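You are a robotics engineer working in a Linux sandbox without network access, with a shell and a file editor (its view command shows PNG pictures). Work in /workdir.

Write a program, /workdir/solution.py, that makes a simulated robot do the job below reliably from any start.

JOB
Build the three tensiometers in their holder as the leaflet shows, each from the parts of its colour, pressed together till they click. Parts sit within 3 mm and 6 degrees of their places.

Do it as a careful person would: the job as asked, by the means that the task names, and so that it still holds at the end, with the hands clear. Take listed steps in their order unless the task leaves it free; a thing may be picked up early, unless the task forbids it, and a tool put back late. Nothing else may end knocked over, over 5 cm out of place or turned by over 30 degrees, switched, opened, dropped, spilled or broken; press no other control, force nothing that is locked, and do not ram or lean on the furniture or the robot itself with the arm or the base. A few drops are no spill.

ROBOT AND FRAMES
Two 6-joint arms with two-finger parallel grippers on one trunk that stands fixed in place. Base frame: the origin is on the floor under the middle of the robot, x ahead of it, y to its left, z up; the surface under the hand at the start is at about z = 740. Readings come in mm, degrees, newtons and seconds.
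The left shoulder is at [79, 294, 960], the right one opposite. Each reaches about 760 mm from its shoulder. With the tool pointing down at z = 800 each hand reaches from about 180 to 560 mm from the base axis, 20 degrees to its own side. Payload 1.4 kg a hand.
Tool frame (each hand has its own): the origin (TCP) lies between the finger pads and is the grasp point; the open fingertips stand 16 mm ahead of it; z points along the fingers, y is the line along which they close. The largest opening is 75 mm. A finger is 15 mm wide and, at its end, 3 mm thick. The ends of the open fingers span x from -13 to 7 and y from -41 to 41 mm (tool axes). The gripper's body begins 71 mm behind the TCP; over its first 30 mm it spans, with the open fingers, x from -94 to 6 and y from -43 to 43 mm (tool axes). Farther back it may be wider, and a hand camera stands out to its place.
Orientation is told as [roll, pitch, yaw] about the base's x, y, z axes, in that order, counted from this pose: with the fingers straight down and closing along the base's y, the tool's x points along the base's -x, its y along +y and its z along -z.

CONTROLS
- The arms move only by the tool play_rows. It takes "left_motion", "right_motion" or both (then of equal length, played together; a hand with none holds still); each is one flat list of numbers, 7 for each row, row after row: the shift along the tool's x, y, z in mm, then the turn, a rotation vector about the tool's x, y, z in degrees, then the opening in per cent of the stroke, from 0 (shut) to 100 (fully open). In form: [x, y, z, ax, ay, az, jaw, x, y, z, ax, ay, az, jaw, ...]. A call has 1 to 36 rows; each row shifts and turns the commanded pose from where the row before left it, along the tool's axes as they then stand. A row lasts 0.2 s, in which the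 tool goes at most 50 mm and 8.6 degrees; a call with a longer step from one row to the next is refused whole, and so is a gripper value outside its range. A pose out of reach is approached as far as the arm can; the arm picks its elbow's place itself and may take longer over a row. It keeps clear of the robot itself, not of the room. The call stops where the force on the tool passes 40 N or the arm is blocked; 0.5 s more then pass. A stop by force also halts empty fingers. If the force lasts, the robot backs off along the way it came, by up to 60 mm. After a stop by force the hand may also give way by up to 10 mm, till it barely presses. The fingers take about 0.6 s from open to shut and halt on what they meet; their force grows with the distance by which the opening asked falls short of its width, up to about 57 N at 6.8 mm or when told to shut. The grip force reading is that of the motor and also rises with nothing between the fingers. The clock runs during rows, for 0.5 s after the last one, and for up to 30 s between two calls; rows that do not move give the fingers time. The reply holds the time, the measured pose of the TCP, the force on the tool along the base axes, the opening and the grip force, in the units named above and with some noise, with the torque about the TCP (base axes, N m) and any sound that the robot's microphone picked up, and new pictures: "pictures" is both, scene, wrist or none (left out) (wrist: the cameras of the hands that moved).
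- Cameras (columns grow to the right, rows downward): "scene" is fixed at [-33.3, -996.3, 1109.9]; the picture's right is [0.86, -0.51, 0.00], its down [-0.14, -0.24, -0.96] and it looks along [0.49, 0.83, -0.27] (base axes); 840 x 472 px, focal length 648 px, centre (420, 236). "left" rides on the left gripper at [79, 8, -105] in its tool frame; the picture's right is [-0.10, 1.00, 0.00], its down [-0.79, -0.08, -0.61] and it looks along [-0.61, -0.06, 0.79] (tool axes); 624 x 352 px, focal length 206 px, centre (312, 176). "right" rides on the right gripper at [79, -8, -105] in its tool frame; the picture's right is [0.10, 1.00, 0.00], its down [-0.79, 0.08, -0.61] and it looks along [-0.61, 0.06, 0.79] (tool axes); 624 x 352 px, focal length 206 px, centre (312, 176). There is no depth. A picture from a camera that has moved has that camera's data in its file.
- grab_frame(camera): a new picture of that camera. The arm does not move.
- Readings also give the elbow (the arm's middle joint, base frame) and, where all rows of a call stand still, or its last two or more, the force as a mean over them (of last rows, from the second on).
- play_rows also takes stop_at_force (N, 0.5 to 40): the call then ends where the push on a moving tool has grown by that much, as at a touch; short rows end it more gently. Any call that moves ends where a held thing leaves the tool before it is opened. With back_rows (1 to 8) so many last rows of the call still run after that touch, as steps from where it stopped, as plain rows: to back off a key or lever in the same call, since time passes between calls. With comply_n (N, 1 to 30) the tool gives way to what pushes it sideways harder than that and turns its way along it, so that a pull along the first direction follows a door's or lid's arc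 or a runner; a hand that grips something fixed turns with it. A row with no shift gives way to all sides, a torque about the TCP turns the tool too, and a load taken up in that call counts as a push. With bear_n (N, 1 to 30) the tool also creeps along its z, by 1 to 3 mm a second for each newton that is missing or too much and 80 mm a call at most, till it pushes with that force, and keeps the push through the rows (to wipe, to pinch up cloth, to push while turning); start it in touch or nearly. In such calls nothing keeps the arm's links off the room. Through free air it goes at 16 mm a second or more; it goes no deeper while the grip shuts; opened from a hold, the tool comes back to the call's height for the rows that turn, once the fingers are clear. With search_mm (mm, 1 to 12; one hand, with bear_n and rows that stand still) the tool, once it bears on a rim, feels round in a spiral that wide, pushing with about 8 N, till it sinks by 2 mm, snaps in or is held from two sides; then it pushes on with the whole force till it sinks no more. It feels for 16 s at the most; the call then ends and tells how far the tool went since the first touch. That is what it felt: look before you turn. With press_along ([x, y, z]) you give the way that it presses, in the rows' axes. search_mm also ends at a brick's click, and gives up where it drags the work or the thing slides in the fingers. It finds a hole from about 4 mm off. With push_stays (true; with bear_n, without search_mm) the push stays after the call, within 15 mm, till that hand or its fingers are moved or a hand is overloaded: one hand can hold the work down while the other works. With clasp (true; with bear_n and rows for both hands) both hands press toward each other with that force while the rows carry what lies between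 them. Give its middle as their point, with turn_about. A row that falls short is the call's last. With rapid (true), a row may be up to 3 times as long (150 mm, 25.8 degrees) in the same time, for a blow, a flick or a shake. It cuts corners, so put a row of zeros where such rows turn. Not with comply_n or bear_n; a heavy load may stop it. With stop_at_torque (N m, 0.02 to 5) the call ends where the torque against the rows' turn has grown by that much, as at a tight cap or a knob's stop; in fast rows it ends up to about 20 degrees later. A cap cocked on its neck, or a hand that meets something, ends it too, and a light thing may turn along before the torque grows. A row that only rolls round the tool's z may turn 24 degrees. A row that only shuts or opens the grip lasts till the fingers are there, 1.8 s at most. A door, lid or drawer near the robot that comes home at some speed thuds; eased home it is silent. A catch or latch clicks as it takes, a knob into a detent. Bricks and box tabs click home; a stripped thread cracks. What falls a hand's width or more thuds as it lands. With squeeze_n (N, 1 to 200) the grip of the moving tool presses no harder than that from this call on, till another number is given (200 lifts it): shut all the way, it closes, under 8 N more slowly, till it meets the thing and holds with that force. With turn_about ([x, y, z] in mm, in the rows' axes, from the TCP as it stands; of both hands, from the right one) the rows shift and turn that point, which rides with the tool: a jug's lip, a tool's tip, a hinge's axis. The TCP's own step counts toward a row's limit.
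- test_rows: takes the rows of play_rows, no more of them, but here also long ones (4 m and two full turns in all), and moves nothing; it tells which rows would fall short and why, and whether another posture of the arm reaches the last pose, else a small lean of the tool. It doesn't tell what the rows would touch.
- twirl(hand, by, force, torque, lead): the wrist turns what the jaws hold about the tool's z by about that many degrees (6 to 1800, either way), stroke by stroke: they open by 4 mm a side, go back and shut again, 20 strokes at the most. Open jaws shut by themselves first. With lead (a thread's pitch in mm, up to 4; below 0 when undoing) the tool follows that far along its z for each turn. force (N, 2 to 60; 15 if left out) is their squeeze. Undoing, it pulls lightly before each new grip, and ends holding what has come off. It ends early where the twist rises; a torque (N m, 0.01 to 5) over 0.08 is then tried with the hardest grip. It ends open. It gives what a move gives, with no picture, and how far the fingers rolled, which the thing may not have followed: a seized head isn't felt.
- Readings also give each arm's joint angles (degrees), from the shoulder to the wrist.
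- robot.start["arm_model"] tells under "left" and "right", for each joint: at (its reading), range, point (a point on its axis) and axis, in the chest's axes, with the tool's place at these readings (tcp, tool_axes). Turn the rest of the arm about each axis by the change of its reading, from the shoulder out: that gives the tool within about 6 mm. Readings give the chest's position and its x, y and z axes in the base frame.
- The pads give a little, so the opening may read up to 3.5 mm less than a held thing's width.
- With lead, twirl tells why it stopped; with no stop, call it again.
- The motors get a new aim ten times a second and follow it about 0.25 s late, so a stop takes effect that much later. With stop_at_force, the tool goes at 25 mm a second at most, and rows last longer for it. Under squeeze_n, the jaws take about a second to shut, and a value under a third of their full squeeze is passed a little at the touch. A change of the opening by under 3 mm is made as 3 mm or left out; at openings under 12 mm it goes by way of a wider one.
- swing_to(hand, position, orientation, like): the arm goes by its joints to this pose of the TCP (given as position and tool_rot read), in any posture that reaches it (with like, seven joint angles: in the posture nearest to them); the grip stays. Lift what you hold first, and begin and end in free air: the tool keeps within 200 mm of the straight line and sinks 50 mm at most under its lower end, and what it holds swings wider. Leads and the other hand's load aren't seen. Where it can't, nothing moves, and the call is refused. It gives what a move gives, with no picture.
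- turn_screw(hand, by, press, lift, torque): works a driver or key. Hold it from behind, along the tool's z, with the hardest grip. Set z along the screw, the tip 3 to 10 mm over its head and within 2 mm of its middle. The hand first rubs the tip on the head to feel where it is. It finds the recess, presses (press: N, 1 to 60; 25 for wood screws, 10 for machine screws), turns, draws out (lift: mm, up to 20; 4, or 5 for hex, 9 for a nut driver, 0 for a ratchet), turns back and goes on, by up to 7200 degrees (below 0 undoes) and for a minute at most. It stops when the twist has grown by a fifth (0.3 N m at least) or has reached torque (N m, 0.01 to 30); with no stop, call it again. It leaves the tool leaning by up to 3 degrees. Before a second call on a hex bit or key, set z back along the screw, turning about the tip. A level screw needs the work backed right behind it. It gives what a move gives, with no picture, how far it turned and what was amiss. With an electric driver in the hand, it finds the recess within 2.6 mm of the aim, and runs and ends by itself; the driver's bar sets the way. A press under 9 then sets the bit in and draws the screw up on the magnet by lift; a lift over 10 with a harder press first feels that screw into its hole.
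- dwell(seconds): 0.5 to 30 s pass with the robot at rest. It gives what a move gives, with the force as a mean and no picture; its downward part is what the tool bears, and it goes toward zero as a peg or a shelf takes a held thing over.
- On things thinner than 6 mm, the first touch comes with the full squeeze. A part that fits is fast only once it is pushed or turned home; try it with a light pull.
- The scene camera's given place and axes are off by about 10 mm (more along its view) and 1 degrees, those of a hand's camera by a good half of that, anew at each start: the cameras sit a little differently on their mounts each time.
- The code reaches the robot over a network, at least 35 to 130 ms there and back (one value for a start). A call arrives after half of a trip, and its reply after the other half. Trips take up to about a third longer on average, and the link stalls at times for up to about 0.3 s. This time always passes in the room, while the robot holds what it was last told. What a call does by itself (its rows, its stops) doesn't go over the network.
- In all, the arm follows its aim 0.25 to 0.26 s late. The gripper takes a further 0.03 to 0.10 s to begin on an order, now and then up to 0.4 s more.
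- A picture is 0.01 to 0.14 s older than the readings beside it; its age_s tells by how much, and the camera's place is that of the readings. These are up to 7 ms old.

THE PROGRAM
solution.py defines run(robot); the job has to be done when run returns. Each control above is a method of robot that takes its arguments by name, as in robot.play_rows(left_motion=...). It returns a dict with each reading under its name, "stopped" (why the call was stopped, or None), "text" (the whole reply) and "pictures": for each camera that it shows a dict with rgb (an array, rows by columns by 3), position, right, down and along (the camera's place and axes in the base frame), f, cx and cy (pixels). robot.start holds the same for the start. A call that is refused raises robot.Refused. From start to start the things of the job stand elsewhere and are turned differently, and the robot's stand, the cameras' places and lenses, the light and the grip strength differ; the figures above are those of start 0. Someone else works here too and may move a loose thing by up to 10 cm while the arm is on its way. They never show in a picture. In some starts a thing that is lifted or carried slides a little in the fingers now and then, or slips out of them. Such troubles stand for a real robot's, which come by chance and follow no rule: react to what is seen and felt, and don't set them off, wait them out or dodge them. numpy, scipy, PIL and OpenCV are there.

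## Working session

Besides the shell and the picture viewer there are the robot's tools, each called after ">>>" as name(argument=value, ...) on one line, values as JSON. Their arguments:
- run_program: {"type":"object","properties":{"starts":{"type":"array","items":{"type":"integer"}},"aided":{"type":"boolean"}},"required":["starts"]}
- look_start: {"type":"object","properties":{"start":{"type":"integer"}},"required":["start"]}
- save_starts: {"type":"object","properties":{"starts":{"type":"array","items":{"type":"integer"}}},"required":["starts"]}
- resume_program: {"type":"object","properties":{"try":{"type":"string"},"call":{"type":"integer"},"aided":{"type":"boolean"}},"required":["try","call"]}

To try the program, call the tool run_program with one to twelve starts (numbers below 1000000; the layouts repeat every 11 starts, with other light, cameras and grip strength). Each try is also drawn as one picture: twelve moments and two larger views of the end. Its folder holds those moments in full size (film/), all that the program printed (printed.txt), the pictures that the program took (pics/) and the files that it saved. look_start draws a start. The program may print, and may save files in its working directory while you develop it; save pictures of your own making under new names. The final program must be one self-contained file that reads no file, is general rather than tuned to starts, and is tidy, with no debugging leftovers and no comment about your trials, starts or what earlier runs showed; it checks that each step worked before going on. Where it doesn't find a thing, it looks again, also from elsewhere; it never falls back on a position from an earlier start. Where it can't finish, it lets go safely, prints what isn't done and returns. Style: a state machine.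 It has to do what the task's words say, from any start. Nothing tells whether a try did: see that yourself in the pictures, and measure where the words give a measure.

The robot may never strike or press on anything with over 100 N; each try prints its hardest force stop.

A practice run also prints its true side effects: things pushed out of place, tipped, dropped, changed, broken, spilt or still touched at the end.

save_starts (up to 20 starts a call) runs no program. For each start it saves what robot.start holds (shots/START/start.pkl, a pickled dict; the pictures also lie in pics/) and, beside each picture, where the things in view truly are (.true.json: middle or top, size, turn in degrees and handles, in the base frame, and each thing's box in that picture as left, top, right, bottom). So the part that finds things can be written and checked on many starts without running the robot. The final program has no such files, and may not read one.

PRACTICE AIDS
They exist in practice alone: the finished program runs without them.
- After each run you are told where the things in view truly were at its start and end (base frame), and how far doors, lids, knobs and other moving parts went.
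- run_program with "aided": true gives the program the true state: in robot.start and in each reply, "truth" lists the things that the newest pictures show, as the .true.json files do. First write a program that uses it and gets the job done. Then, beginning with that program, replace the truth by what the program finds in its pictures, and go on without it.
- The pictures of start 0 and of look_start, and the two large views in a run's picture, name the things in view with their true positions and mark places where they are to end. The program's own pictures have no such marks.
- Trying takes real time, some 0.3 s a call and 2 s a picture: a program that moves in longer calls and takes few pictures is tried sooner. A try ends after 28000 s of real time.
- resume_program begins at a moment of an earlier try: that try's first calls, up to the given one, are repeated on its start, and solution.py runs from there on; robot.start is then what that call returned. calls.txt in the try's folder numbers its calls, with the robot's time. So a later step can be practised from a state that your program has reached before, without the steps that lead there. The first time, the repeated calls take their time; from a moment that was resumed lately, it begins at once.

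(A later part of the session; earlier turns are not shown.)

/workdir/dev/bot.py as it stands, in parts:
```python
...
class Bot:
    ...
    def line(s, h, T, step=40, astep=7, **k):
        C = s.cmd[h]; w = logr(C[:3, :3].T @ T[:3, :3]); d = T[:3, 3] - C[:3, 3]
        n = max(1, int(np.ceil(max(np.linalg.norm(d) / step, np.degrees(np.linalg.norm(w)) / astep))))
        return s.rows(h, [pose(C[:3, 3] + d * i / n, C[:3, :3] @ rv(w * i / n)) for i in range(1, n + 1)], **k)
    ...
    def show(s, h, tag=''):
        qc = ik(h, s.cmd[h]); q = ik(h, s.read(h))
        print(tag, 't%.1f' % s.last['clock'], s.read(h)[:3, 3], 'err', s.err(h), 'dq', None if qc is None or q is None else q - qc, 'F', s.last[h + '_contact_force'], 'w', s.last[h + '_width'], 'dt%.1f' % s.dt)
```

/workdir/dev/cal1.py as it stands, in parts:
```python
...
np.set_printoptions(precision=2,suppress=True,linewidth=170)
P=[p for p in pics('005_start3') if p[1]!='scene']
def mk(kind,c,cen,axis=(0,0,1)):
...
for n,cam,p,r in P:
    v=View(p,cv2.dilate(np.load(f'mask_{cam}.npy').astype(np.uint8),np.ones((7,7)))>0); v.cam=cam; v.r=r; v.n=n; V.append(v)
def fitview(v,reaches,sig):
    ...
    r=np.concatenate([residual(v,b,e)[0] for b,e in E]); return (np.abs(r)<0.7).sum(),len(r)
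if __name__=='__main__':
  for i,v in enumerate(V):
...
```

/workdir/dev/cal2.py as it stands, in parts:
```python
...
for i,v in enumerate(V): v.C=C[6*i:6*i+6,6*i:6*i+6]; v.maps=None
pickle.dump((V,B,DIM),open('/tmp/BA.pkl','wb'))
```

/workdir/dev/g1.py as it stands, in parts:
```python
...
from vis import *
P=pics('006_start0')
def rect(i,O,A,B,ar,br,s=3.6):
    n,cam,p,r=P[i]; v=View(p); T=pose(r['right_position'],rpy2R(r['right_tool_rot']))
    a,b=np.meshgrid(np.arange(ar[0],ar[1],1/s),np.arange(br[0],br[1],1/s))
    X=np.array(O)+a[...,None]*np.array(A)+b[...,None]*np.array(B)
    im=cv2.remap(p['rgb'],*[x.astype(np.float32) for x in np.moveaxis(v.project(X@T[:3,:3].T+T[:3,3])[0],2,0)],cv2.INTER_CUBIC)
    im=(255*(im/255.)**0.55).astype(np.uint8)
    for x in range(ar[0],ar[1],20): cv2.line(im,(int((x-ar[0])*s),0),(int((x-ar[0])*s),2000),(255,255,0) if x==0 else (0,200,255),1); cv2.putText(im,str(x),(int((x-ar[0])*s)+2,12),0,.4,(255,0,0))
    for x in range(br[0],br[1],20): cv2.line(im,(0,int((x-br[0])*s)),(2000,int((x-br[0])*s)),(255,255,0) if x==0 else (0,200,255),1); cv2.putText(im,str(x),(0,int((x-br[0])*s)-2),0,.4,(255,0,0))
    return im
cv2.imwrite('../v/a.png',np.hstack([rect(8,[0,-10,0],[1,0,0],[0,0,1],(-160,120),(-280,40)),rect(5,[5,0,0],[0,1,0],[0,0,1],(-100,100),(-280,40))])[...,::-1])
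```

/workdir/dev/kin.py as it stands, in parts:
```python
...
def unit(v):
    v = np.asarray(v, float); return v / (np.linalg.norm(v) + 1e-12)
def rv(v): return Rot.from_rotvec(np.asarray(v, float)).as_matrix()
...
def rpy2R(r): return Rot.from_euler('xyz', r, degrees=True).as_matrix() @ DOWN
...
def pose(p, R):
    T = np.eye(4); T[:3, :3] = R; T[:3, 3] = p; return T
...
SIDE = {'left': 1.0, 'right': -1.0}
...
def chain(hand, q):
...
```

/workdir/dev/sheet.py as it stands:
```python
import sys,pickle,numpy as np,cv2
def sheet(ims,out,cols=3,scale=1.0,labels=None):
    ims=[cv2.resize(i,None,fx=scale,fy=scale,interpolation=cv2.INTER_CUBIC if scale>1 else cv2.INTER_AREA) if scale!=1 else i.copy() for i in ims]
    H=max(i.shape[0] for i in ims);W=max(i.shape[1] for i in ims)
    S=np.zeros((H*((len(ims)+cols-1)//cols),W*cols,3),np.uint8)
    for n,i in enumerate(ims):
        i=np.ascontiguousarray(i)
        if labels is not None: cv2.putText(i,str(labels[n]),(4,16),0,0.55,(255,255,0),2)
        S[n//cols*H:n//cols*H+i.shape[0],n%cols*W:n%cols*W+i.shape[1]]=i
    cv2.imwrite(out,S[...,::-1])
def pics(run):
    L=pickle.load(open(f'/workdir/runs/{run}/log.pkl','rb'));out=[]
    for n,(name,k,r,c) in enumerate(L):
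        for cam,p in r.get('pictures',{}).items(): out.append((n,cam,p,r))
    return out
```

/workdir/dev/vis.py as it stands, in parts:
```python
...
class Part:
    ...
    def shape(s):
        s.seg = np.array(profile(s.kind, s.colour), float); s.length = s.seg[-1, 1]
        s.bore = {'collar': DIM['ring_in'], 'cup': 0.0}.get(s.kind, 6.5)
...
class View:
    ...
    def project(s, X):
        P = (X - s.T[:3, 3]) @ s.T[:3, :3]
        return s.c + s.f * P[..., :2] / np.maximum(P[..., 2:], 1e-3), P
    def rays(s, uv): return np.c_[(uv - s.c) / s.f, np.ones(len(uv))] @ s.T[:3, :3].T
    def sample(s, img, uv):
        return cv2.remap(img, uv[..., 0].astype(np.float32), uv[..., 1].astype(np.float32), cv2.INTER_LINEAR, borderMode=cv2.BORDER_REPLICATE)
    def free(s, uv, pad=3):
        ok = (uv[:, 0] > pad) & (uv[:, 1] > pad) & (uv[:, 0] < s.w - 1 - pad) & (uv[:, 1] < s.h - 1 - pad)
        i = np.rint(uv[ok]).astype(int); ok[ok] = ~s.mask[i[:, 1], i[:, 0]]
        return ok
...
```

View /workdir/v/a.png

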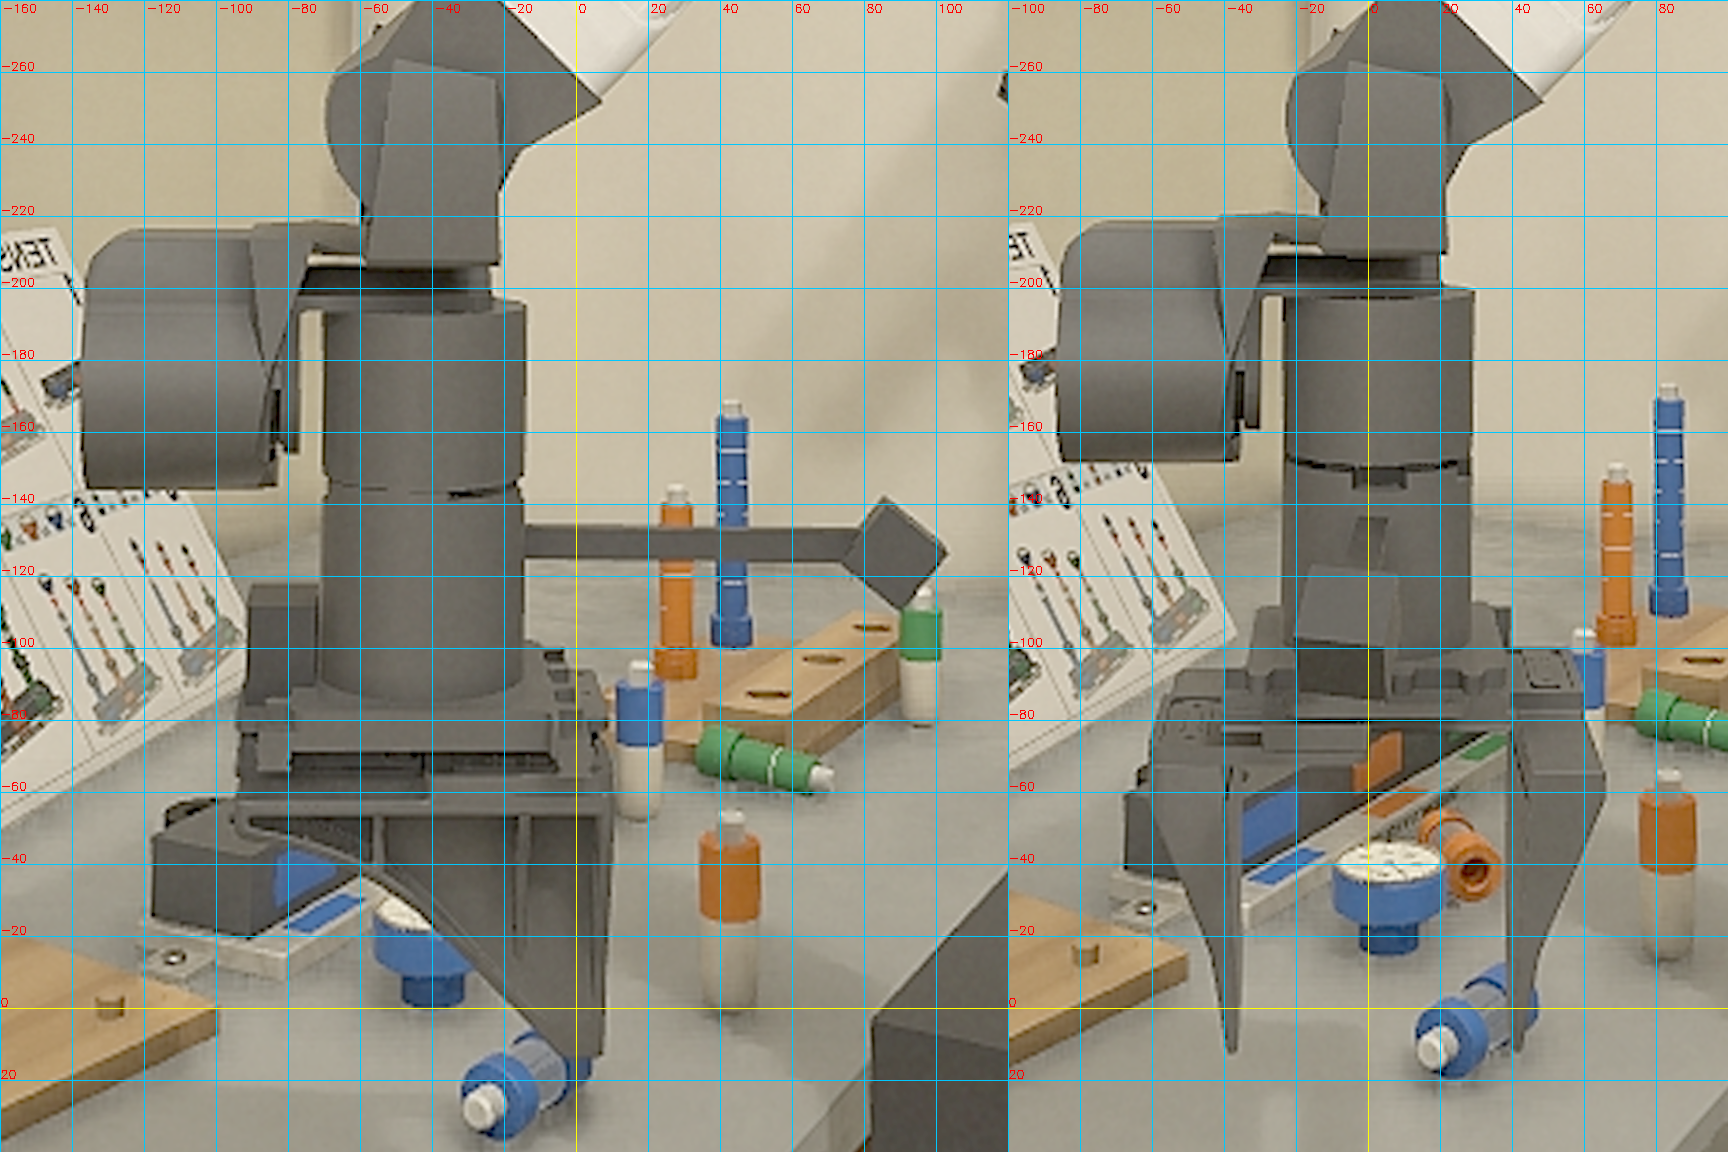

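```bash
cd /workdir/dev
cat > g2.py <<'E'
from sheet import *
from vis import *
V,B,D=pickle.load(open('/tmp/BA.pkl','rb'))
def rect(v,O,A,Bv,ar,br,s=3.):
    a,b=np.meshgrid(np.arange(ar[0],ar[1],1/s),np.arange(br[0],br[1],1/s))
    X=np.array(O)+a[...,None]*np.array(A)+b[...,None]*np.array(Bv)
    im=cv2.remap(v.rgb,*[x.astype(np.float32) for x in np.moveaxis(v.project(X)[0],2,0)],cv2.INTER_CUBIC)
    im=(255*(np.clip(im,0,255)/255.)**0.6).astype(np.uint8)
    for x in range(ar[0],ar[1],20): cv2.line(im,(int((x-ar[0])*s),0),(int((x-ar[0])*s),2000),(255,255,0) if x==0 else (0,200,255),1); cv2.putText(im,str(x),(int((x-ar[0])*s)+2,12),0,.4,(255,0,0))
    for x in range(br[0],br[1],20): cv2.line(im,(0,int((x-br[0])*s)),(2000,int((x-br[0])*s)),(255,255,0) if x==0 else (0,200,255),1); cv2.putText(im,str(x),(0,int((x-br[0])*s)-2),0,.4,(255,0,0))
    return im
byn={v.n:v for v in V}
def tri(obs):
    A=np.zeros((3,3));b=np.zeros(3)
    for n,(x,y) in obs:
        v=byn[n]; d=unit(v.rays(np.array([[623-x,351-y]],float))[0]); M=np.eye(3)-np.outer(d,d);A+=M;b+=M@v.T[:3,3]
    return np.linalg.solve(A,b)
if __name__=='__main__':
    print(tri([(19,(216,172)),(9,(253,230)),(41,(303,258))]),tri([(19,(333,208)),(12,(0,0))][:1]+[(43,(398,270))]),tri([(9,(338,283)),(41,(362,224))]))
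    O=np.array([519,-105,0.]);A=np.array([0,-1,0.]);Bv=np.array([-1,0,0.])
    sheet([rect(byn[n],O+[0,0,z],A,Bv,(-160,160),(-60,80)) for n,z in ((19,752),(19,786),(8,752),(8,786),(38,752),(38,786))],'../v/a.png',2)
E
python3 g2.py
```

```text
[514.73481983 -15.02038196 783.63364461] [ 522.40882049 -205.94472519  759.75505684] [ 515.08408384 -110.13766755  784.15136664]
```

View /workdir/v/a.png

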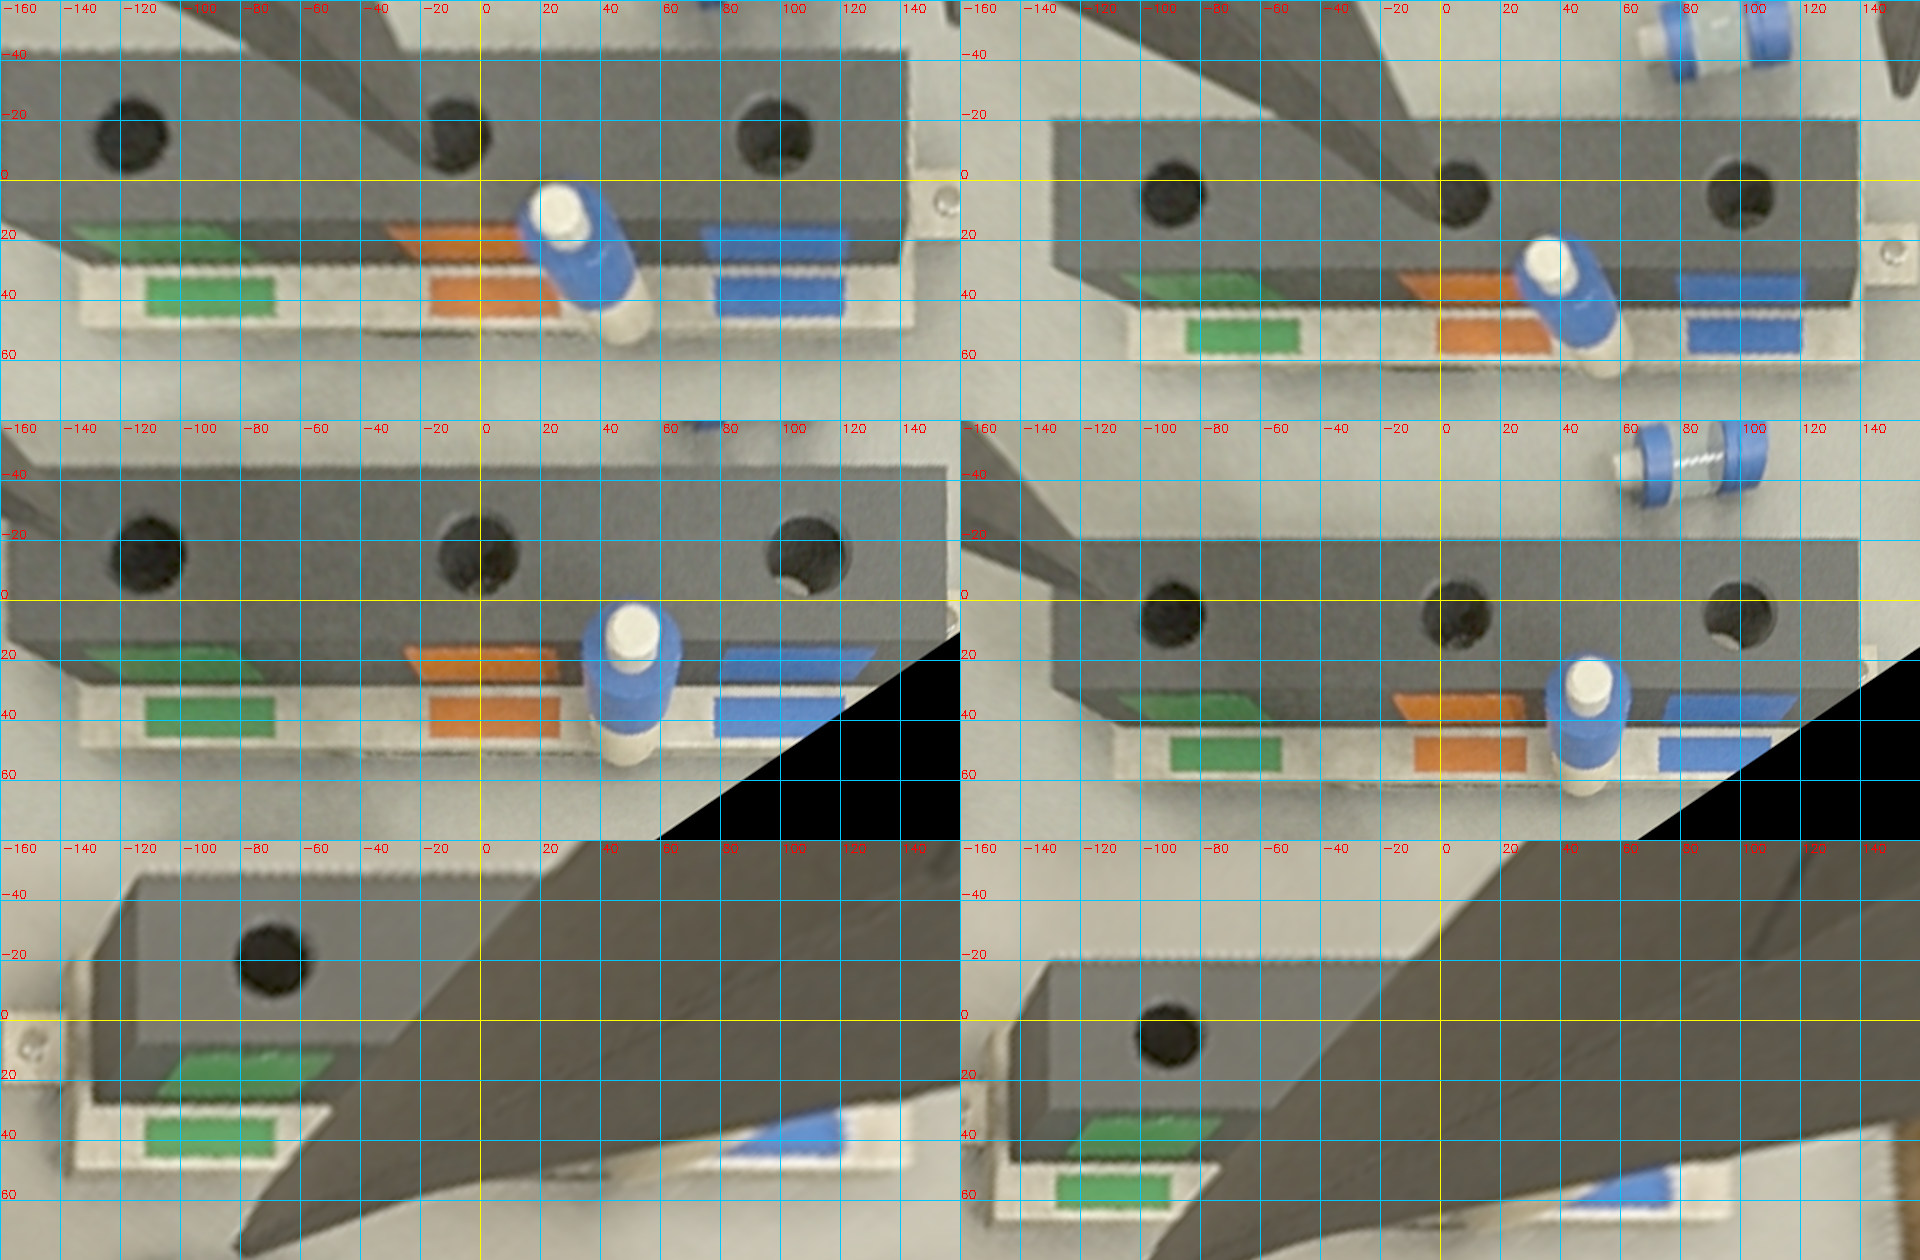

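>>> save_starts(starts=[11,12,13,14,15,16,17,18,19,20,21,22,23,24,25,26,27,28,29,30])

```text
shots/11: start.pkl, pics/000_scene.true.json, pics/000_right.true.json, pics/000_left.true.json
shots/12: start.pkl, pics/000_scene.true.json, pics/000_right.true.json, pics/000_left.true.json
shots/13: start.pkl, pics/000_scene.true.json, pics/000_right.true.json, pics/000_left.true.json
shots/14: start.pkl, pics/000_scene.true.json, pics/000_right.true.json, pics/000_left.true.json
shots/15: start.pkl, pics/000_scene.true.json, pics/000_right.true.json, pics/000_left.true.json
shots/16: start.pkl, pics/000_scene.true.json, pics/000_right.true.json, pics/000_left.true.json
shots/17: start.pkl, pics/000_scene.true.json, pics/000_right.true.json, pics/000_left.true.json
shots/18: start.pkl, pics/000_scene.true.json, pics/000_right.true.json, pics/000_left.true.json
shots/19: start.pkl, pics/000_scene.true.json, pics/000_right.true.json, pics/000_left.true.json
shots/20: start.pkl, pics/000_scene.true.json, pics/000_right.true.json, pics/000_left.true.json
shots/21: start.pkl, pics/000_scene.true.json, pics/000_right.true.json, pics/000_left.true.json
shots/22: start.pkl, pics/000_scene.true.json, pics/000_right.true.json, pics/000_left.true.json
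shots/23: start.pkl, pics/000_scene.true.json, pics/000_right.true.json, pics/000_left.true.json
shots/24: start.pkl, pics/000_scene.true.json, pics/000_right.true.json, pics/000_left.true.json
shots/25: start.pkl, pics/000_scene.true.json, pics/000_right.true.json, pics/000_left.true.json
shots/26: start.pkl, pics/000_scene.true.json, pics/000_right.true.json, pics/000_left.true.json
shots/27: start.pkl, pics/000_scene.true.json, pics/000_right.true.json, pics/000_left.true.json
shots/28: start.pkl, pics/000_scene.true.json, pics/000_right.true.json, pics/000_left.true.json
shots/29: start.pkl, pics/000_scene.true.json, pics/000_right.true.json, pics/000_left.true.json
shots/30: start.pkl, pics/000_scene.true.json, pics/000_right.true.json, pics/000_left.true.json
```

```bash
cd /workdir/dev
cat > f1.py <<'E'
from sheet import *
from vis import *
from scipy.optimize import least_squares
np.set_printoptions(precision=2,suppress=True,linewidth=200)
data=[]
def add(key,h,p,r):
    v=View(p); T=pose(r[h+'_position'],rpy2R(r[h+'_tool_rot'])); data.append((key,h,v,r[h+'_width']))
    v.lum=-np.log(v.rgb.mean(2)+10)/0.6
for s in range(31):
    d=pickle.load(open(f'../shots/{s}/start.pkl','rb'))
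    for h in SIDE: add((s,h),h,d['pictures'][h],d)
for n,cam,p,r in pics('006_start0')[13:]: add((0,cam),cam,p,r)
for n,cam,p,r in [pics('005_start3')[i] for i in (17,19,48,49)]: add((3,cam),cam,p,r)
def nominal(h):
    s=SIDE[h]; p=np.array([79.3,7.8*s,-105.2]); z=unit([-0.607,-0.06*s,0.792]); x=unit([-0.098*s,0.995,0]); x=unit(x-z*(x@z)); return pose(p,np.c_[x,np.cross(z,x),z])
for h in SIDE:
    X=[]
    for s in range(31):
        d=pickle.load(open(f'../shots/{s}/start.pkl','rb')); X.append(np.linalg.inv(pose(d[h+'_position'],rpy2R(d[h+'_tool_rot'])))@View(d['pictures'][h]).T)
    print(np.round(np.mean(X,0),4).tolist())
    globals()['X_'+h]=np.mean(X,0)
# vertices: (x, y beyond half opening, z)
V0=np.array([[-4,0,16],[-45,0,-25],[7,0,16],[7,2,16],[7,6,0],[8,21,-42],[8,26,-56.]])
segs=[(0,1,.12,.8,-1),(0,2,.2,.8,-1),(3,4,.15,.85,1),(4,5,.08,.92,1),(5,6,.15,.85,1),(2,3,.4,.6,0)]
keys=sorted({d[0] for d in data}); C={k:np.zeros(6) for k in keys}; Vx=V0.copy()
def cam(k,c):
    X=globals()['X_'+k[1]]; return X@pose(c[:3],rv(np.radians(c[3:])))
def pts(Vx,w):
    A=[];B=[];S=[]
    for sg in (1,-1):
        W=(Vx+[0,w/2,0])*[1,sg,1]
        for i,j,a,b,o in segs:
            t=np.linspace(a,b,{0:12,3:5,4:12,5:5,2:1}[i] if j!=2 else 2)[:,None]
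            A.append(W[i]+t*(W[j]-W[i])); B.append(np.tile(unit(W[j]-W[i]),(len(t),1))); S+=[(sg*o,j==2 or i==0)]*len(t)
    return np.vstack(A),np.vstack(B),np.array(S)
def meas(d,reach):
    k,h,v,w=d; v.T=cam(k,C[k]); A,B,S=pts(Vx,w); uv=v.project(A)[0]; t=v.project(A+.2*B)[0]-uv; n=np.c_[-t[:,1],t[:,0]]/np.linalg.norm(t,axis=1)[:,None]
    out=np.where(S[:,0]==0,-n[:,1],n[:,0]*S[:,0]); n*=np.sign(out)[:,None]
    dd=np.arange(-reach-2.5,reach+2.6,.5); m=v.sample(v.lum,uv[:,None]+dd[:,None]*n[:,None]); cs=np.cumsum(np.c_[np.zeros(len(m)),m],1); j=np.arange(5,len(dd)-5)
    gain=np.minimum((cs[:,j]-cs[:,j-5]-cs[:,j+6]+cs[:,j+1])/5,2); kk=(gain-.15*(dd[j]/reach)**2).argmax(1); off=dd[j][kk]; ok=gain[np.arange(len(m)),kk]>.6
    e=np.arange(-2.5,2.6,.5)
    for _ in range(2):
        p=v.sample(v.rgb,uv[:,None]+(off[:,None]+e)[...,None]*n[:,None]); a,b=p[:,:2].mean(1),p[:,-2:].mean(1); ab=a-b
        al=((p-b[:,None])*ab[:,None]).sum(2)/((ab*ab).sum(1)+1e-6)[:,None]; off=off+np.clip(.5*(al[:,2:-2]-.5).sum(1),-1.2,1.2)
    if w<20: ok&=S[:,1]==0
    return uv+off[:,None]*n,n,ok
def res(d,m,Vx,c):
    k,h,v,w=d; v.T=cam(k,c); return (((v.project(pts(Vx,w)[0])[0]-m[0])*m[1]).sum(1))*m[2]
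sig=np.array([2,2,5,.6,.6,.6]); sv=np.array([[2,.5,.01],[.01,.5,8],[.01,.3,.01],[.01,1,.01],[2,2,3],[3,3,3],[3,3,3.]]).ravel()
for reach in (14,10,6,4,3,2,2,2):
    M=[meas(d,reach) for d in data]
    for it in range(2):
        N=6*len(keys)+21;H=np.zeros((N,N));G=np.zeros(N);R=[]
        for d,m in zip(data,M):
            c=C[d[0]];r=res(d,m,Vx,c);R.append(r[m[2]]);J=[(res(d,m,Vx,c+1e-3*e)-r)/1e-3 for e in np.eye(6)]+[(res(d,m,Vx+1e-3*e.reshape(7,3),c)-r)/1e-3 for e in np.eye(21)];J=np.array(J).T
            s=max(.3,reach/4);w=1/(1+(r/s)**2)/s**2/3;i=keys.index(d[0]);idx=np.r_[6*i:6*i+6,N-21:N];H[np.ix_(idx,idx)]+=J.T@(J*w[:,None]);G[idx]+=J.T@(r*w)
        w=1/np.r_[np.tile(sig,len(keys)),sv]**2;H+=np.diag(w);G+=w*np.r_[np.concatenate([C[k] for k in keys]),(Vx-V0).ravel()];dx=-np.linalg.solve(H,G)
        for i,k in enumerate(keys): C[k]+=dx[6*i:6*i+6]
        Vx+=dx[-21:].reshape(7,3)
    R=np.concatenate(R);print(reach,len(R),np.median(np.abs(R)),np.mean(np.abs(R)>1))
print(Vx);A=np.array([C[k] for k in keys]);print(A.mean(0),A.std(0),np.abs(A).max(0));print(C[3,'left'],C[3,'right'],np.sqrt(np.diag(np.linalg.inv(H)))[12:18])
ims=[]
for d in (data[62],data[72],data[10],data[31]):
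    k,h,v,w=d;v.T=cam(k,C[k]);im=cv2.resize(v.rgb.astype(np.uint8),None,fx=2.5,fy=2.5)
    for u in v.project(pts(Vx,w)[0])[0]: cv2.circle(im,tuple(np.rint((u+.5)*2.5-.5).astype(int)),1,(255,0,255),-1)
    ims.append(im[::-1,::-1][100:540,330:1250])
sheet(ims,'../v/a.png',2)
E
time python3 f1.py
```

```text
[[-0.0976, -0.787, -0.6092, 79.2456], [0.9952, -0.0772, -0.0597, 7.8105], [-0.0001, -0.6121, 0.7908, -105.33], [0.0, 0.0, 0.0, 1.0]]
[[0.0972, -0.787, -0.6092, 79.0999], [0.9953, 0.0767, 0.0597, -7.6732], [-0.0002, -0.6121, 0.7908, -104.8998], [0.0, 0.0, 0.0, 1.0]]
14 5239 1.670714937799088 0.6503149456003054
10 5475 0.4527480806466248 0.24876712328767123
6 5436 0.25603420954508305 0.13042678440029434
4 5393 0.1824425287144016 0.0851103282032264
3 5355 0.1529379409037851 0.0718954248366013
2 5309 0.12585654544379904 0.06008664531926917
2 5304 0.11977330607365855 0.04751131221719457
2 5308 0.11645032256075455 0.04540316503391108
[[ -6.39   0.06  16.  ]
 [-45.     1.58 -30.97]
 [  7.     0.16  16.  ]
 [  7.     2.73  16.  ]
 [  6.98   7.39 -10.68]
 [  7.38  22.14 -47.13]
 [ 10.35  21.17 -54.38]]
[-0.3  -1.01  0.44  0.22 -0.03  0.07] [2.56 2.72 6.36 0.31 0.45 0.32] [ 6.89  8.07 16.15  0.86  1.1   0.82]
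[-1.67 -3.78 -5.29  0.25 -0.36  0.03] [ 2.63 -1.5  -4.02  0.37  0.84  0.18] [0.95 0.53 0.6  0.26 0.35 0.21]
real	0m10.037s
user	0m9.486s
sys	0m0.752s
```

View /workdir/v/a.png

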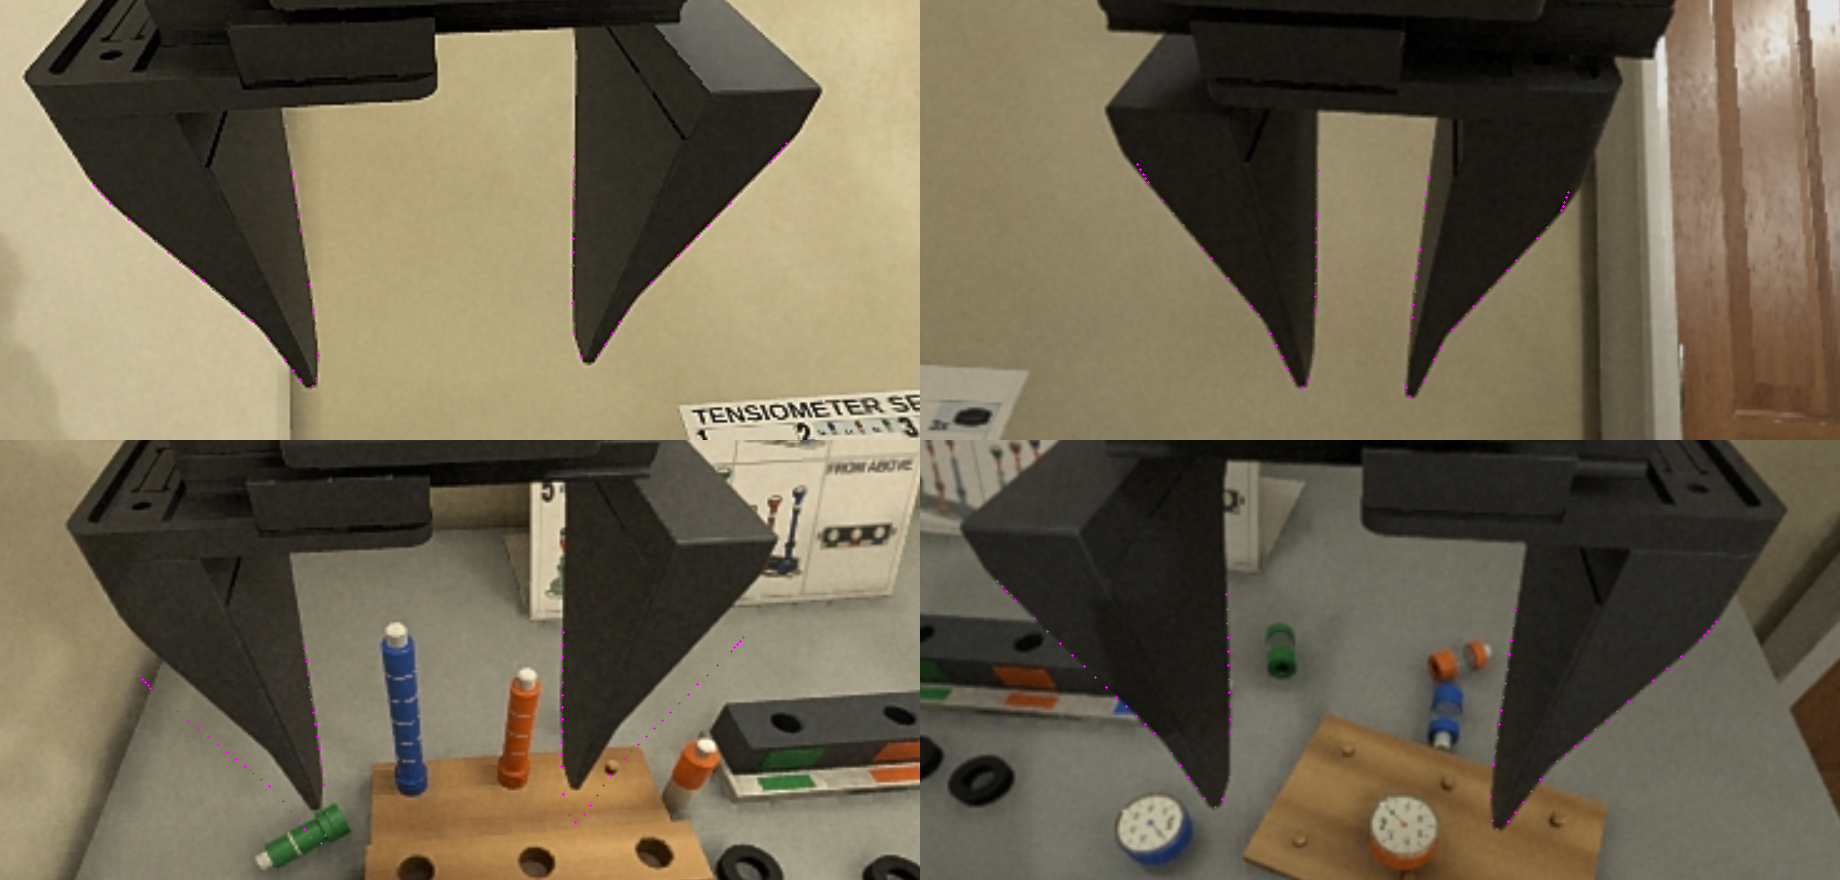

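```bash
cd /workdir/dev
cat > c1.py <<'E'
from sheet import *
from vis import *
np.set_printoptions(precision=2,suppress=True,linewidth=200)
H=np.zeros((400,400));H2=np.zeros((400,400));ws=[]
for s in range(31):
    d=pickle.load(open(f'../shots/{s}/start.pkl','rb'))
    for cam in ('left','right','scene'):
        v=View(d['pictures'][cam]); x,y=np.meshgrid(np.arange(330,640,8.),np.arange(-500,350,8.)); uv,P=v.project(np.c_[x.ravel(),y.ravel(),np.full(x.size,740.)])
        if cam!='scene': v.mask=cv2.dilate(np.load(f'mask_{cam}.npy').astype(np.uint8),np.ones((31,31)))>0
        ok=v.free(uv)&(P[:,2]>0); i=np.rint(uv[ok]).astype(int); c=v.rgb[i[:,1],i[:,0]]; m=np.median(c,0)
        ch=c/(c.sum(1)[:,None]+1); c=c[np.abs(ch-m/m.sum()).max(1)<.02]; w=np.median(c,0); ws.append(w)
        if cam=='scene': continue
        r,g,b=np.moveaxis(cv2.GaussianBlur(v.rgb,(3,3),0)/w*128,2,0)
        a=np.log((r+8)/(g+8));bb=np.log((b+8)/(g+8)); ok=np.maximum(r,np.maximum(g,b))>45
        H+=np.histogram2d(bb[ok],a[ok],400,[[-1.6,1.6],[-1.6,1.6]])[0]
ws=np.array(ws);print(ws.min(0),ws.max(0),(ws/ws[:,1:2]).min(0),(ws/ws[:,1:2]).max(0))
im=cv2.applyColorMap((np.clip(np.log1p(H)/7,0,1)*255).astype(np.uint8),cv2.COLORMAP_INFERNO);im=cv2.resize(im,None,fx=2,fy=2)
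for t in np.arange(-1.5,1.6,.5):
    p=int((t+1.6)/3.2*800);cv2.line(im,(p,0),(p,800),(90,90,90));cv2.line(im,(0,p),(800,p),(90,90,90));cv2.putText(im,'%.1f'%t,(p,12),0,.4,(255,255,255));cv2.putText(im,'%.1f'%t,(0,p),0,.4,(255,255,255))
cv2.imwrite('../v/a.png',im)
E
python3 c1.py
```

```text
[41. 38. 29.] [173. 164. 148.] [0.96 1.   0.71] [1.24 1.   0.92]
```

View /workdir/v/a.png

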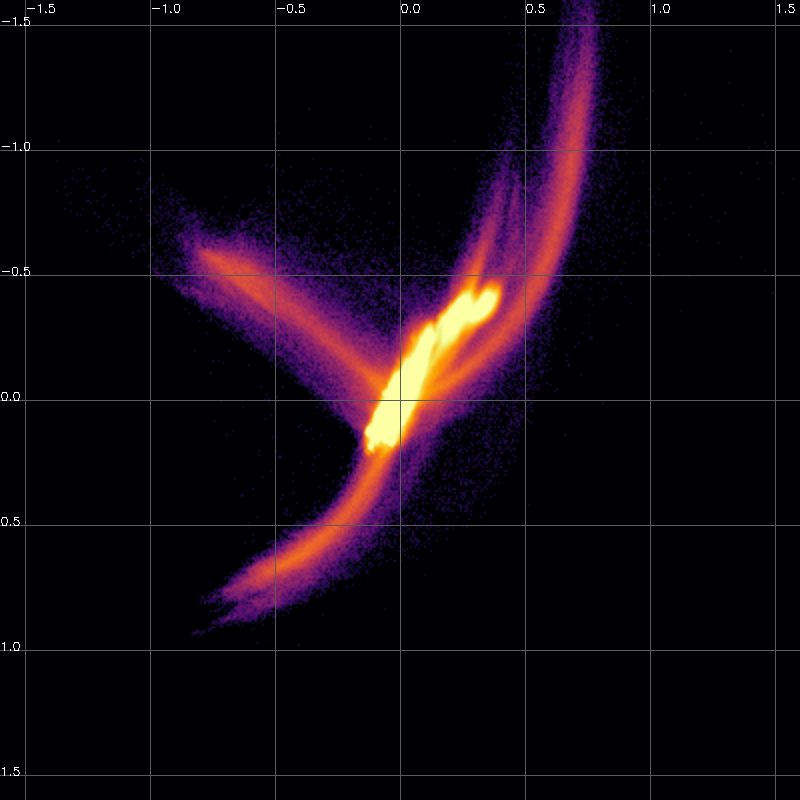

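```bash
mkdir -p /workdir/src && cd /workdir/src && cat > a_geometry.py <<'E'
"""Builds three tensiometers in their holder, in the order of the leaflet.

The hand cameras first calibrate both arms against the holder and map the bench. Each part is
then picked (with a regrasp on the bench where its pose asks for one), measured in the fingers,
lined up with its seat by eye, pressed home and checked. Units are mm, degrees and newtons.
"""
import itertools

import cv2
import numpy as np
from scipy.spatial.transform import Rotation

TABLE = 740.0
UP = np.array([0.0, 0.0, 1.0])
DOWN = np.diag([-1.0, 1.0, -1.0])
SIDE = {"left": 1.0, "right": -1.0}


# ---------------------------------------------------------------- geometry

def norm(v):
    return np.linalg.norm(v, axis=-1)


def unit(v):
    v = np.asarray(v, float)
    return v / (norm(v)[..., None] + 1e-12)


def ramp(x, low, high):
    return np.clip((x - low) / (high - low), 0.0, 1.0)


def rotation(vector):
    return Rotation.from_rotvec(np.asarray(vector, float), degrees=True).as_matrix()


def rotvec(R):
    return Rotation.from_matrix(R).as_rotvec(degrees=True)


def about(axis, angle):
    """Rotation matrices about a coordinate axis, for one angle or an array of them."""
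    a = np.radians(angle)
    i, j = (axis + 1) % 3, (axis + 2) % 3
    R = np.zeros(np.shape(a) + (3, 3))
    R[..., axis, axis] = 1.0
    R[..., i, i] = R[..., j, j] = np.cos(a)
    R[..., j, i] = np.sin(a)
    R[..., i, j] = -R[..., j, i]
    return R


def pose(position, R=np.eye(3)):
    position = np.asarray(position, float)
    T = np.zeros(np.broadcast_shapes(position.shape[:-1], R.shape[:-2]) + (4, 4))
    T[..., :3, :3], T[..., :3, 3], T[..., 3, 3] = R, position, 1.0
    return T


def inverse(T):
    R = np.swapaxes(T[..., :3, :3], -1, -2)
    return pose(-(R @ T[..., :3, 3:])[..., 0], R)


def carry(T, points):
    """Points given in the frame T (or in each of several), expressed in the outer frame."""
    return np.asarray(points, float) @ np.swapaxes(T[..., :3, :3], -1, -2) + (
        T[..., None, :3, 3] if T.ndim > 2 else T[:3, 3])


def shifted(T, shift):
    return pose(T[..., :3, 3] + shift, T[..., :3, :3])


def nudged(T, step, centre):
    """T turned by step[3:] about a centre and shifted by step[:3]."""
    R = rotation(step[3:])
    return pose(centre + R @ (T[:3, 3] - centre) + step[:3], R @ T[:3, :3])


def difference(A, B):
    return np.concatenate([A[..., :3, 3] - B[..., :3, 3],
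                           rotvec(A[..., :3, :3] @ np.swapaxes(B[..., :3, :3], -1, -2))], -1)


def along(origin, axis):
    """A frame at the origin with its z along the axis and its y level."""
    z = unit(axis)
    y = unit(np.cross(UP, z)) if abs(z[2]) < 0.999 else unit(np.cross(z, [1.0, 0.0, 0.0]))
    return pose(origin, np.c_[np.cross(y, z), y, z])


def angle(a, b):
    return float(np.degrees(np.arctan2(norm(np.cross(a, b)), np.dot(a, b))))


def turn_onto(a, b):
    return unit(np.cross(a, b)) * angle(a, b)


def heading(yaw):
    return np.array([np.cos(np.radians(yaw)), np.sin(np.radians(yaw)), 0.0])


def bearing(v):
    return float(np.degrees(np.arctan2(v[1], v[0])))


def tool_pose(position, yaw, tilt):
    """The tool pointing down, leant forward by tilt and then turned by yaw."""
    return pose(position, about(2, yaw) @ about(1, -np.asarray(tilt, float)) @ DOWN)


def grid(*axes):
    return np.stack(np.meshgrid(*axes, indexing="ij"), -1).reshape(-1, len(axes)).astype(float)


def between(A, B, step, turn):
    """Poses on the straight way from A (left out) to B."""
    d = difference(B, A)
    n = int(max(1, np.ceil(norm(d[:3]) / step), np.ceil(norm(d[3:]) / turn)))
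    t = np.arange(1, n + 1)[:, None] / n
    return pose(A[:3, 3] + t * d[:3], rotation(t * d[3:]) @ A[:3, :3])


# ---------------------------------------------------------------- arm kinematics

JOINT_LOW = np.array([-145.0, -88.0, 16.0, -88.0, -84.0, -118.0])
JOINT_HIGH = np.array([145.0, 118.0, 175.0, 88.0, 84.0, 118.0])
JOINT_MIDDLE = np.array([0.0, 25.0, 90.0, 45.0, 0.0, 0.0])
SHOULDER, UPPER_ARM, FOREARM, WRIST = 20.0, 264.0, np.array([245.0, 0.0, 60.0]), 74.0
HAND = np.array([44.0, 0.0, 166.3])


def links(q):
    """Shoulder, elbow, wrist frame and tool frame for joint angles q, from the arm's root."""
    swing = about(2, q[..., 0])
    shoulder = swing[..., 0] * SHOULDER
    elbow = shoulder + (swing @ about(1, q[..., 1]))[..., 2] * UPPER_ARM
    wrist = elbow + swing @ about(1, q[..., 1] + q[..., 2] - 90) @ FOREARM
    R = swing @ about(1, q[..., 1] + q[..., 2] + q[..., 3] - 180)
    tool = R @ about(0, q[..., 4]) @ DOWN @ about(2, q[..., 5])
    return shoulder, elbow, pose(wrist, R), pose(wrist - WRIST * R[..., 2] + tool @ HAND, tool)


def joint_angles(T):
    """Inverse of links(); NaN where the pose is out of reach."""
    R = T[..., :3, :3]
    w = T[..., :3, 3] - R @ HAND
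    swing = np.degrees(np.arctan2(w[..., 1], w[..., 0]))
    R = about(2, -swing) @ R
    yaw = np.degrees(np.arcsin(np.clip(R[..., 1, 2], -1, 1)))
    pitch = np.arctan2(-R[..., 0, 2], -R[..., 2, 2])
    r = norm(w[..., :2]) + WRIST * np.sin(pitch) - SHOULDER
    z = w[..., 2] + WRIST * np.cos(pitch)
    fore = norm(FOREARM)
    c = (r * r + z * z - UPPER_ARM ** 2 - fore ** 2) / (2 * UPPER_ARM * fore)
    bend = np.where(np.abs(c) <= 1, np.arccos(np.clip(c, -1, 1)), np.nan)
    lift = np.degrees(np.arctan2(r, z) - np.arctan2(fore * np.sin(bend), UPPER_ARM + fore * np.cos(bend)))
    elbow = np.degrees(bend + np.arctan2(FOREARM[2], FOREARM[0]))
    pitch = np.degrees(pitch)
    M = DOWN @ about(0, -yaw) @ about(1, -pitch) @ R
    roll = np.degrees(np.arctan2(M[..., 1, 0], M[..., 0, 0]))
    return np.stack([swing, lift, elbow, (pitch - lift - elbow) % 360 - 180, yaw, roll], -1)


def joint_room(q):
    """Degrees to the nearest joint limit; negative where out of reach."""
    return np.nan_to_num(np.minimum(q - JOINT_LOW, JOINT_HIGH - q).min(-1), nan=-99.0)


class ArmModel:
    """Maps read joint angles to the true pose of the hand and of its camera.

    Its values are: joint offsets, joint gains, gravity sag, root pose and camera mount."""

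    SPREAD = np.r_[0.8, 1.5, 1.5, 2.0, 2.0, 2.0, [0.35] * 6, [0.6] * 4,
                   3.0, 3.0, 3.0, 0.9, 0.9, 0.3, 2.7, 2.7, 6.5, 0.45, 0.45, 0.45]
    PLAY = np.array([0.09, 0.05, 0.05, 0.07, 0.09, 0.11])
    MOUNT = slice(22, 28)

    def __init__(self, hand):
        s = SIDE[hand]
        self.hand = hand
        self.root = np.array([60.0, 300.0 * s, 960.0])
        self.values = np.zeros(len(self.SPREAD))
        z = unit([-0.6092, -0.0597 * s, 0.7908])
        x = unit(np.cross([-0.787, -0.077 * s, -0.6121], z))
        self.given_mount = pose([79.2, 7.75 * s, -105.1], np.c_[x, np.cross(z, x), z])

    def move(self, step):
        self.values = self.values + step

    @staticmethod
    def joint_error(q, v):
        a = np.radians(q)
        pitch = a[..., 1] + a[..., 2] + a[..., 3] - np.pi
        hand = -np.sin(pitch) * (0.55 + 0.45 * np.cos(a[..., 4]))
        fore = np.sin(a[..., 1] + a[..., 2] - 0.24) + 0.35 * hand
        load = np.stack([0.65 * np.sin(a[..., 1]) + 0.45 * fore - 0.7, fore - 1, hand,
                         np.sin(a[..., 4]) * np.cos(pitch)], -1)
        error = v[..., :6] + v[..., 6:12] * (q - JOINT_MIDDLE) / 100
        error[..., 1:5] += v[..., 12:16] * load
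        return error

    def base(self, v):
        return pose(self.root + v[..., 16:19], rotation(v[..., 19:22]))

    def mount(self, v=None):
        v = self.values if v is None else v
        return self.given_mount @ pose(v[..., 22:25], rotation(v[..., 25:28]))

    def frames(self, q, v=None):
        v = self.values if v is None else v
        shoulder, elbow, wrist, tool = links(q + self.joint_error(q, v))
        B = self.base(v)
        return B @ pose(shoulder), B @ pose(elbow), B @ wrist, B @ tool

    def tool(self, q):
        return self.frames(q)[3]

    def solve(self, T):
        true = joint_angles(inverse(self.base(self.values)) @ T)
        return true - self.joint_error(true - self.joint_error(true, self.values), self.values)

    def as_read(self, q):
        return shifted(links(q)[3], self.root)

    def from_read(self, T):
        return joint_angles(shifted(T, -self.root))

    def camera(self, view, v, play):
        q = self.from_read(view.given @ inverse(self.given_mount))
        return self.frames(q + play, v)[3] @ self.mount(v)


class FixedCamera:
    """The scene camera's mounting error, with the same interface as ArmModel."""

    SPREAD = np.array([10.0, 10.0, 20.0, 1.0, 1.0, 1.0])
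    PLAY = np.full(6, 0.01)

    def __init__(self):
        self.values = np.zeros(6)

    def move(self, step):
        self.values = self.values + step

    @staticmethod
    def camera(view, v, play):
        v = v + play
        return view.given @ pose(v[..., :3], rotation(v[..., 3:]))
E
cat > b_bodies.py <<'E'
from a_geometry import *  #DEV


# ---------------------------------------------------------------- models of the things

NOTHING, GREEN, ORANGE, BLUE, BLACK, WHITE, GLASS, HOLE, DARK, WOOD, PAPER, OTHER = range(12)
COLOURS = {GREEN: "green", ORANGE: "orange", BLUE: "blue"}
STEPS = ("cup", "shaft", "collar", "tube", "gauge")
SHAFT_LENGTH = {GREEN: 70.0, ORANGE: 110.0, BLUE: 150.0}
SPIGOT, SOCKET_RADIUS, COLLAR_BORE = 11.0, 6.2, 11.0
BOARD = 12.0


def profile(kind, c):
    """A part as a stack of cylinders from its lower end: (from, to, radius, surface)."""
    if kind == "cup":
        return [(0, 38, 10.8, WHITE), (38, 65.3, 11.95, c), (65.3, 76, 5.5, WHITE)]
    if kind == "shaft":
        n = SHAFT_LENGTH[c]
        return [(0, 17.5, 12.9, c), (17.5, n - 10.8, 9.85, c), (n - 10.8, n, 5.5, WHITE)]
    if kind == "tube":
        return [(0, 16, 12.85, c), (16, 36, 10.6, GLASS), (36, 45.5, 12.85, c), (45.5, 56, 5.5, WHITE)]
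    if kind == "gauge":
        return [(0, 17.3, 12.85, c), (17.3, 32.3, 23.8, c), (32.3, 34, 23.5, WHITE)]
    return [(0, 11.2, 20.9, BLACK)]


class Box:
    """A solid for sight lines and clearance."""

    def __init__(self, T, low, high, surface=OTHER):
        low, high = np.array(low, float), np.array(high, float)
        self.T, self.half, self.surface = T @ pose((low + high) / 2), (high - low) / 2, surface
        self.extent = np.abs(self.T[:3, :3]) @ self.half

    def distance(self, points):
        d = np.abs((points - self.T[:3, 3]) @ self.T[:3, :3]) - self.half
        return norm(np.maximum(d, 0)) + np.minimum(d.max(-1), 0)

    def cast(self, eye, rays):
        o, d = (eye - self.T[:3, 3]) @ self.T[:3, :3], rays @ self.T[:3, :3]
        d = np.where(np.abs(d) < 1e-9, 1e-9, d)
        a, b = (-self.half - o) / d, (self.half - o) / d
        near, far = np.minimum(a, b).max(1), np.maximum(a, b).min(1)
        hit = (near < far) & (near > 0)
        return np.where(hit, near, np.inf), np.where(hit, self.surface, NOTHING)


class Cylinder:
    """A solid for clearance, along the z of its frame."""

    def __init__(self, T, low, high, radius):
        self.T, self.half, self.radius = T @ pose([0, 0, (low + high) / 2]), (high - low) / 2, radius
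        axis = self.T[:3, 2]
        self.extent = np.abs(axis) * self.half + radius * np.sqrt(np.maximum(1 - axis ** 2, 0))

    def distance(self, points):
        p = (points - self.T[:3, 3]) @ self.T[:3, :3]
        a, b = norm(p[:, :2]) - self.radius, np.abs(p[:, 2]) - self.half
        return np.hypot(np.maximum(a, 0), np.maximum(b, 0)) + np.minimum(np.maximum(a, b), 0)


def cast_all(things, eye, rays):
    """Depth and surface of the first thing that each ray meets."""
    depth, surface = np.full(len(rays), np.inf), np.zeros(len(rays), int)
    for thing in things:
        t, s = thing.cast(eye, rays)
        nearer = t < depth
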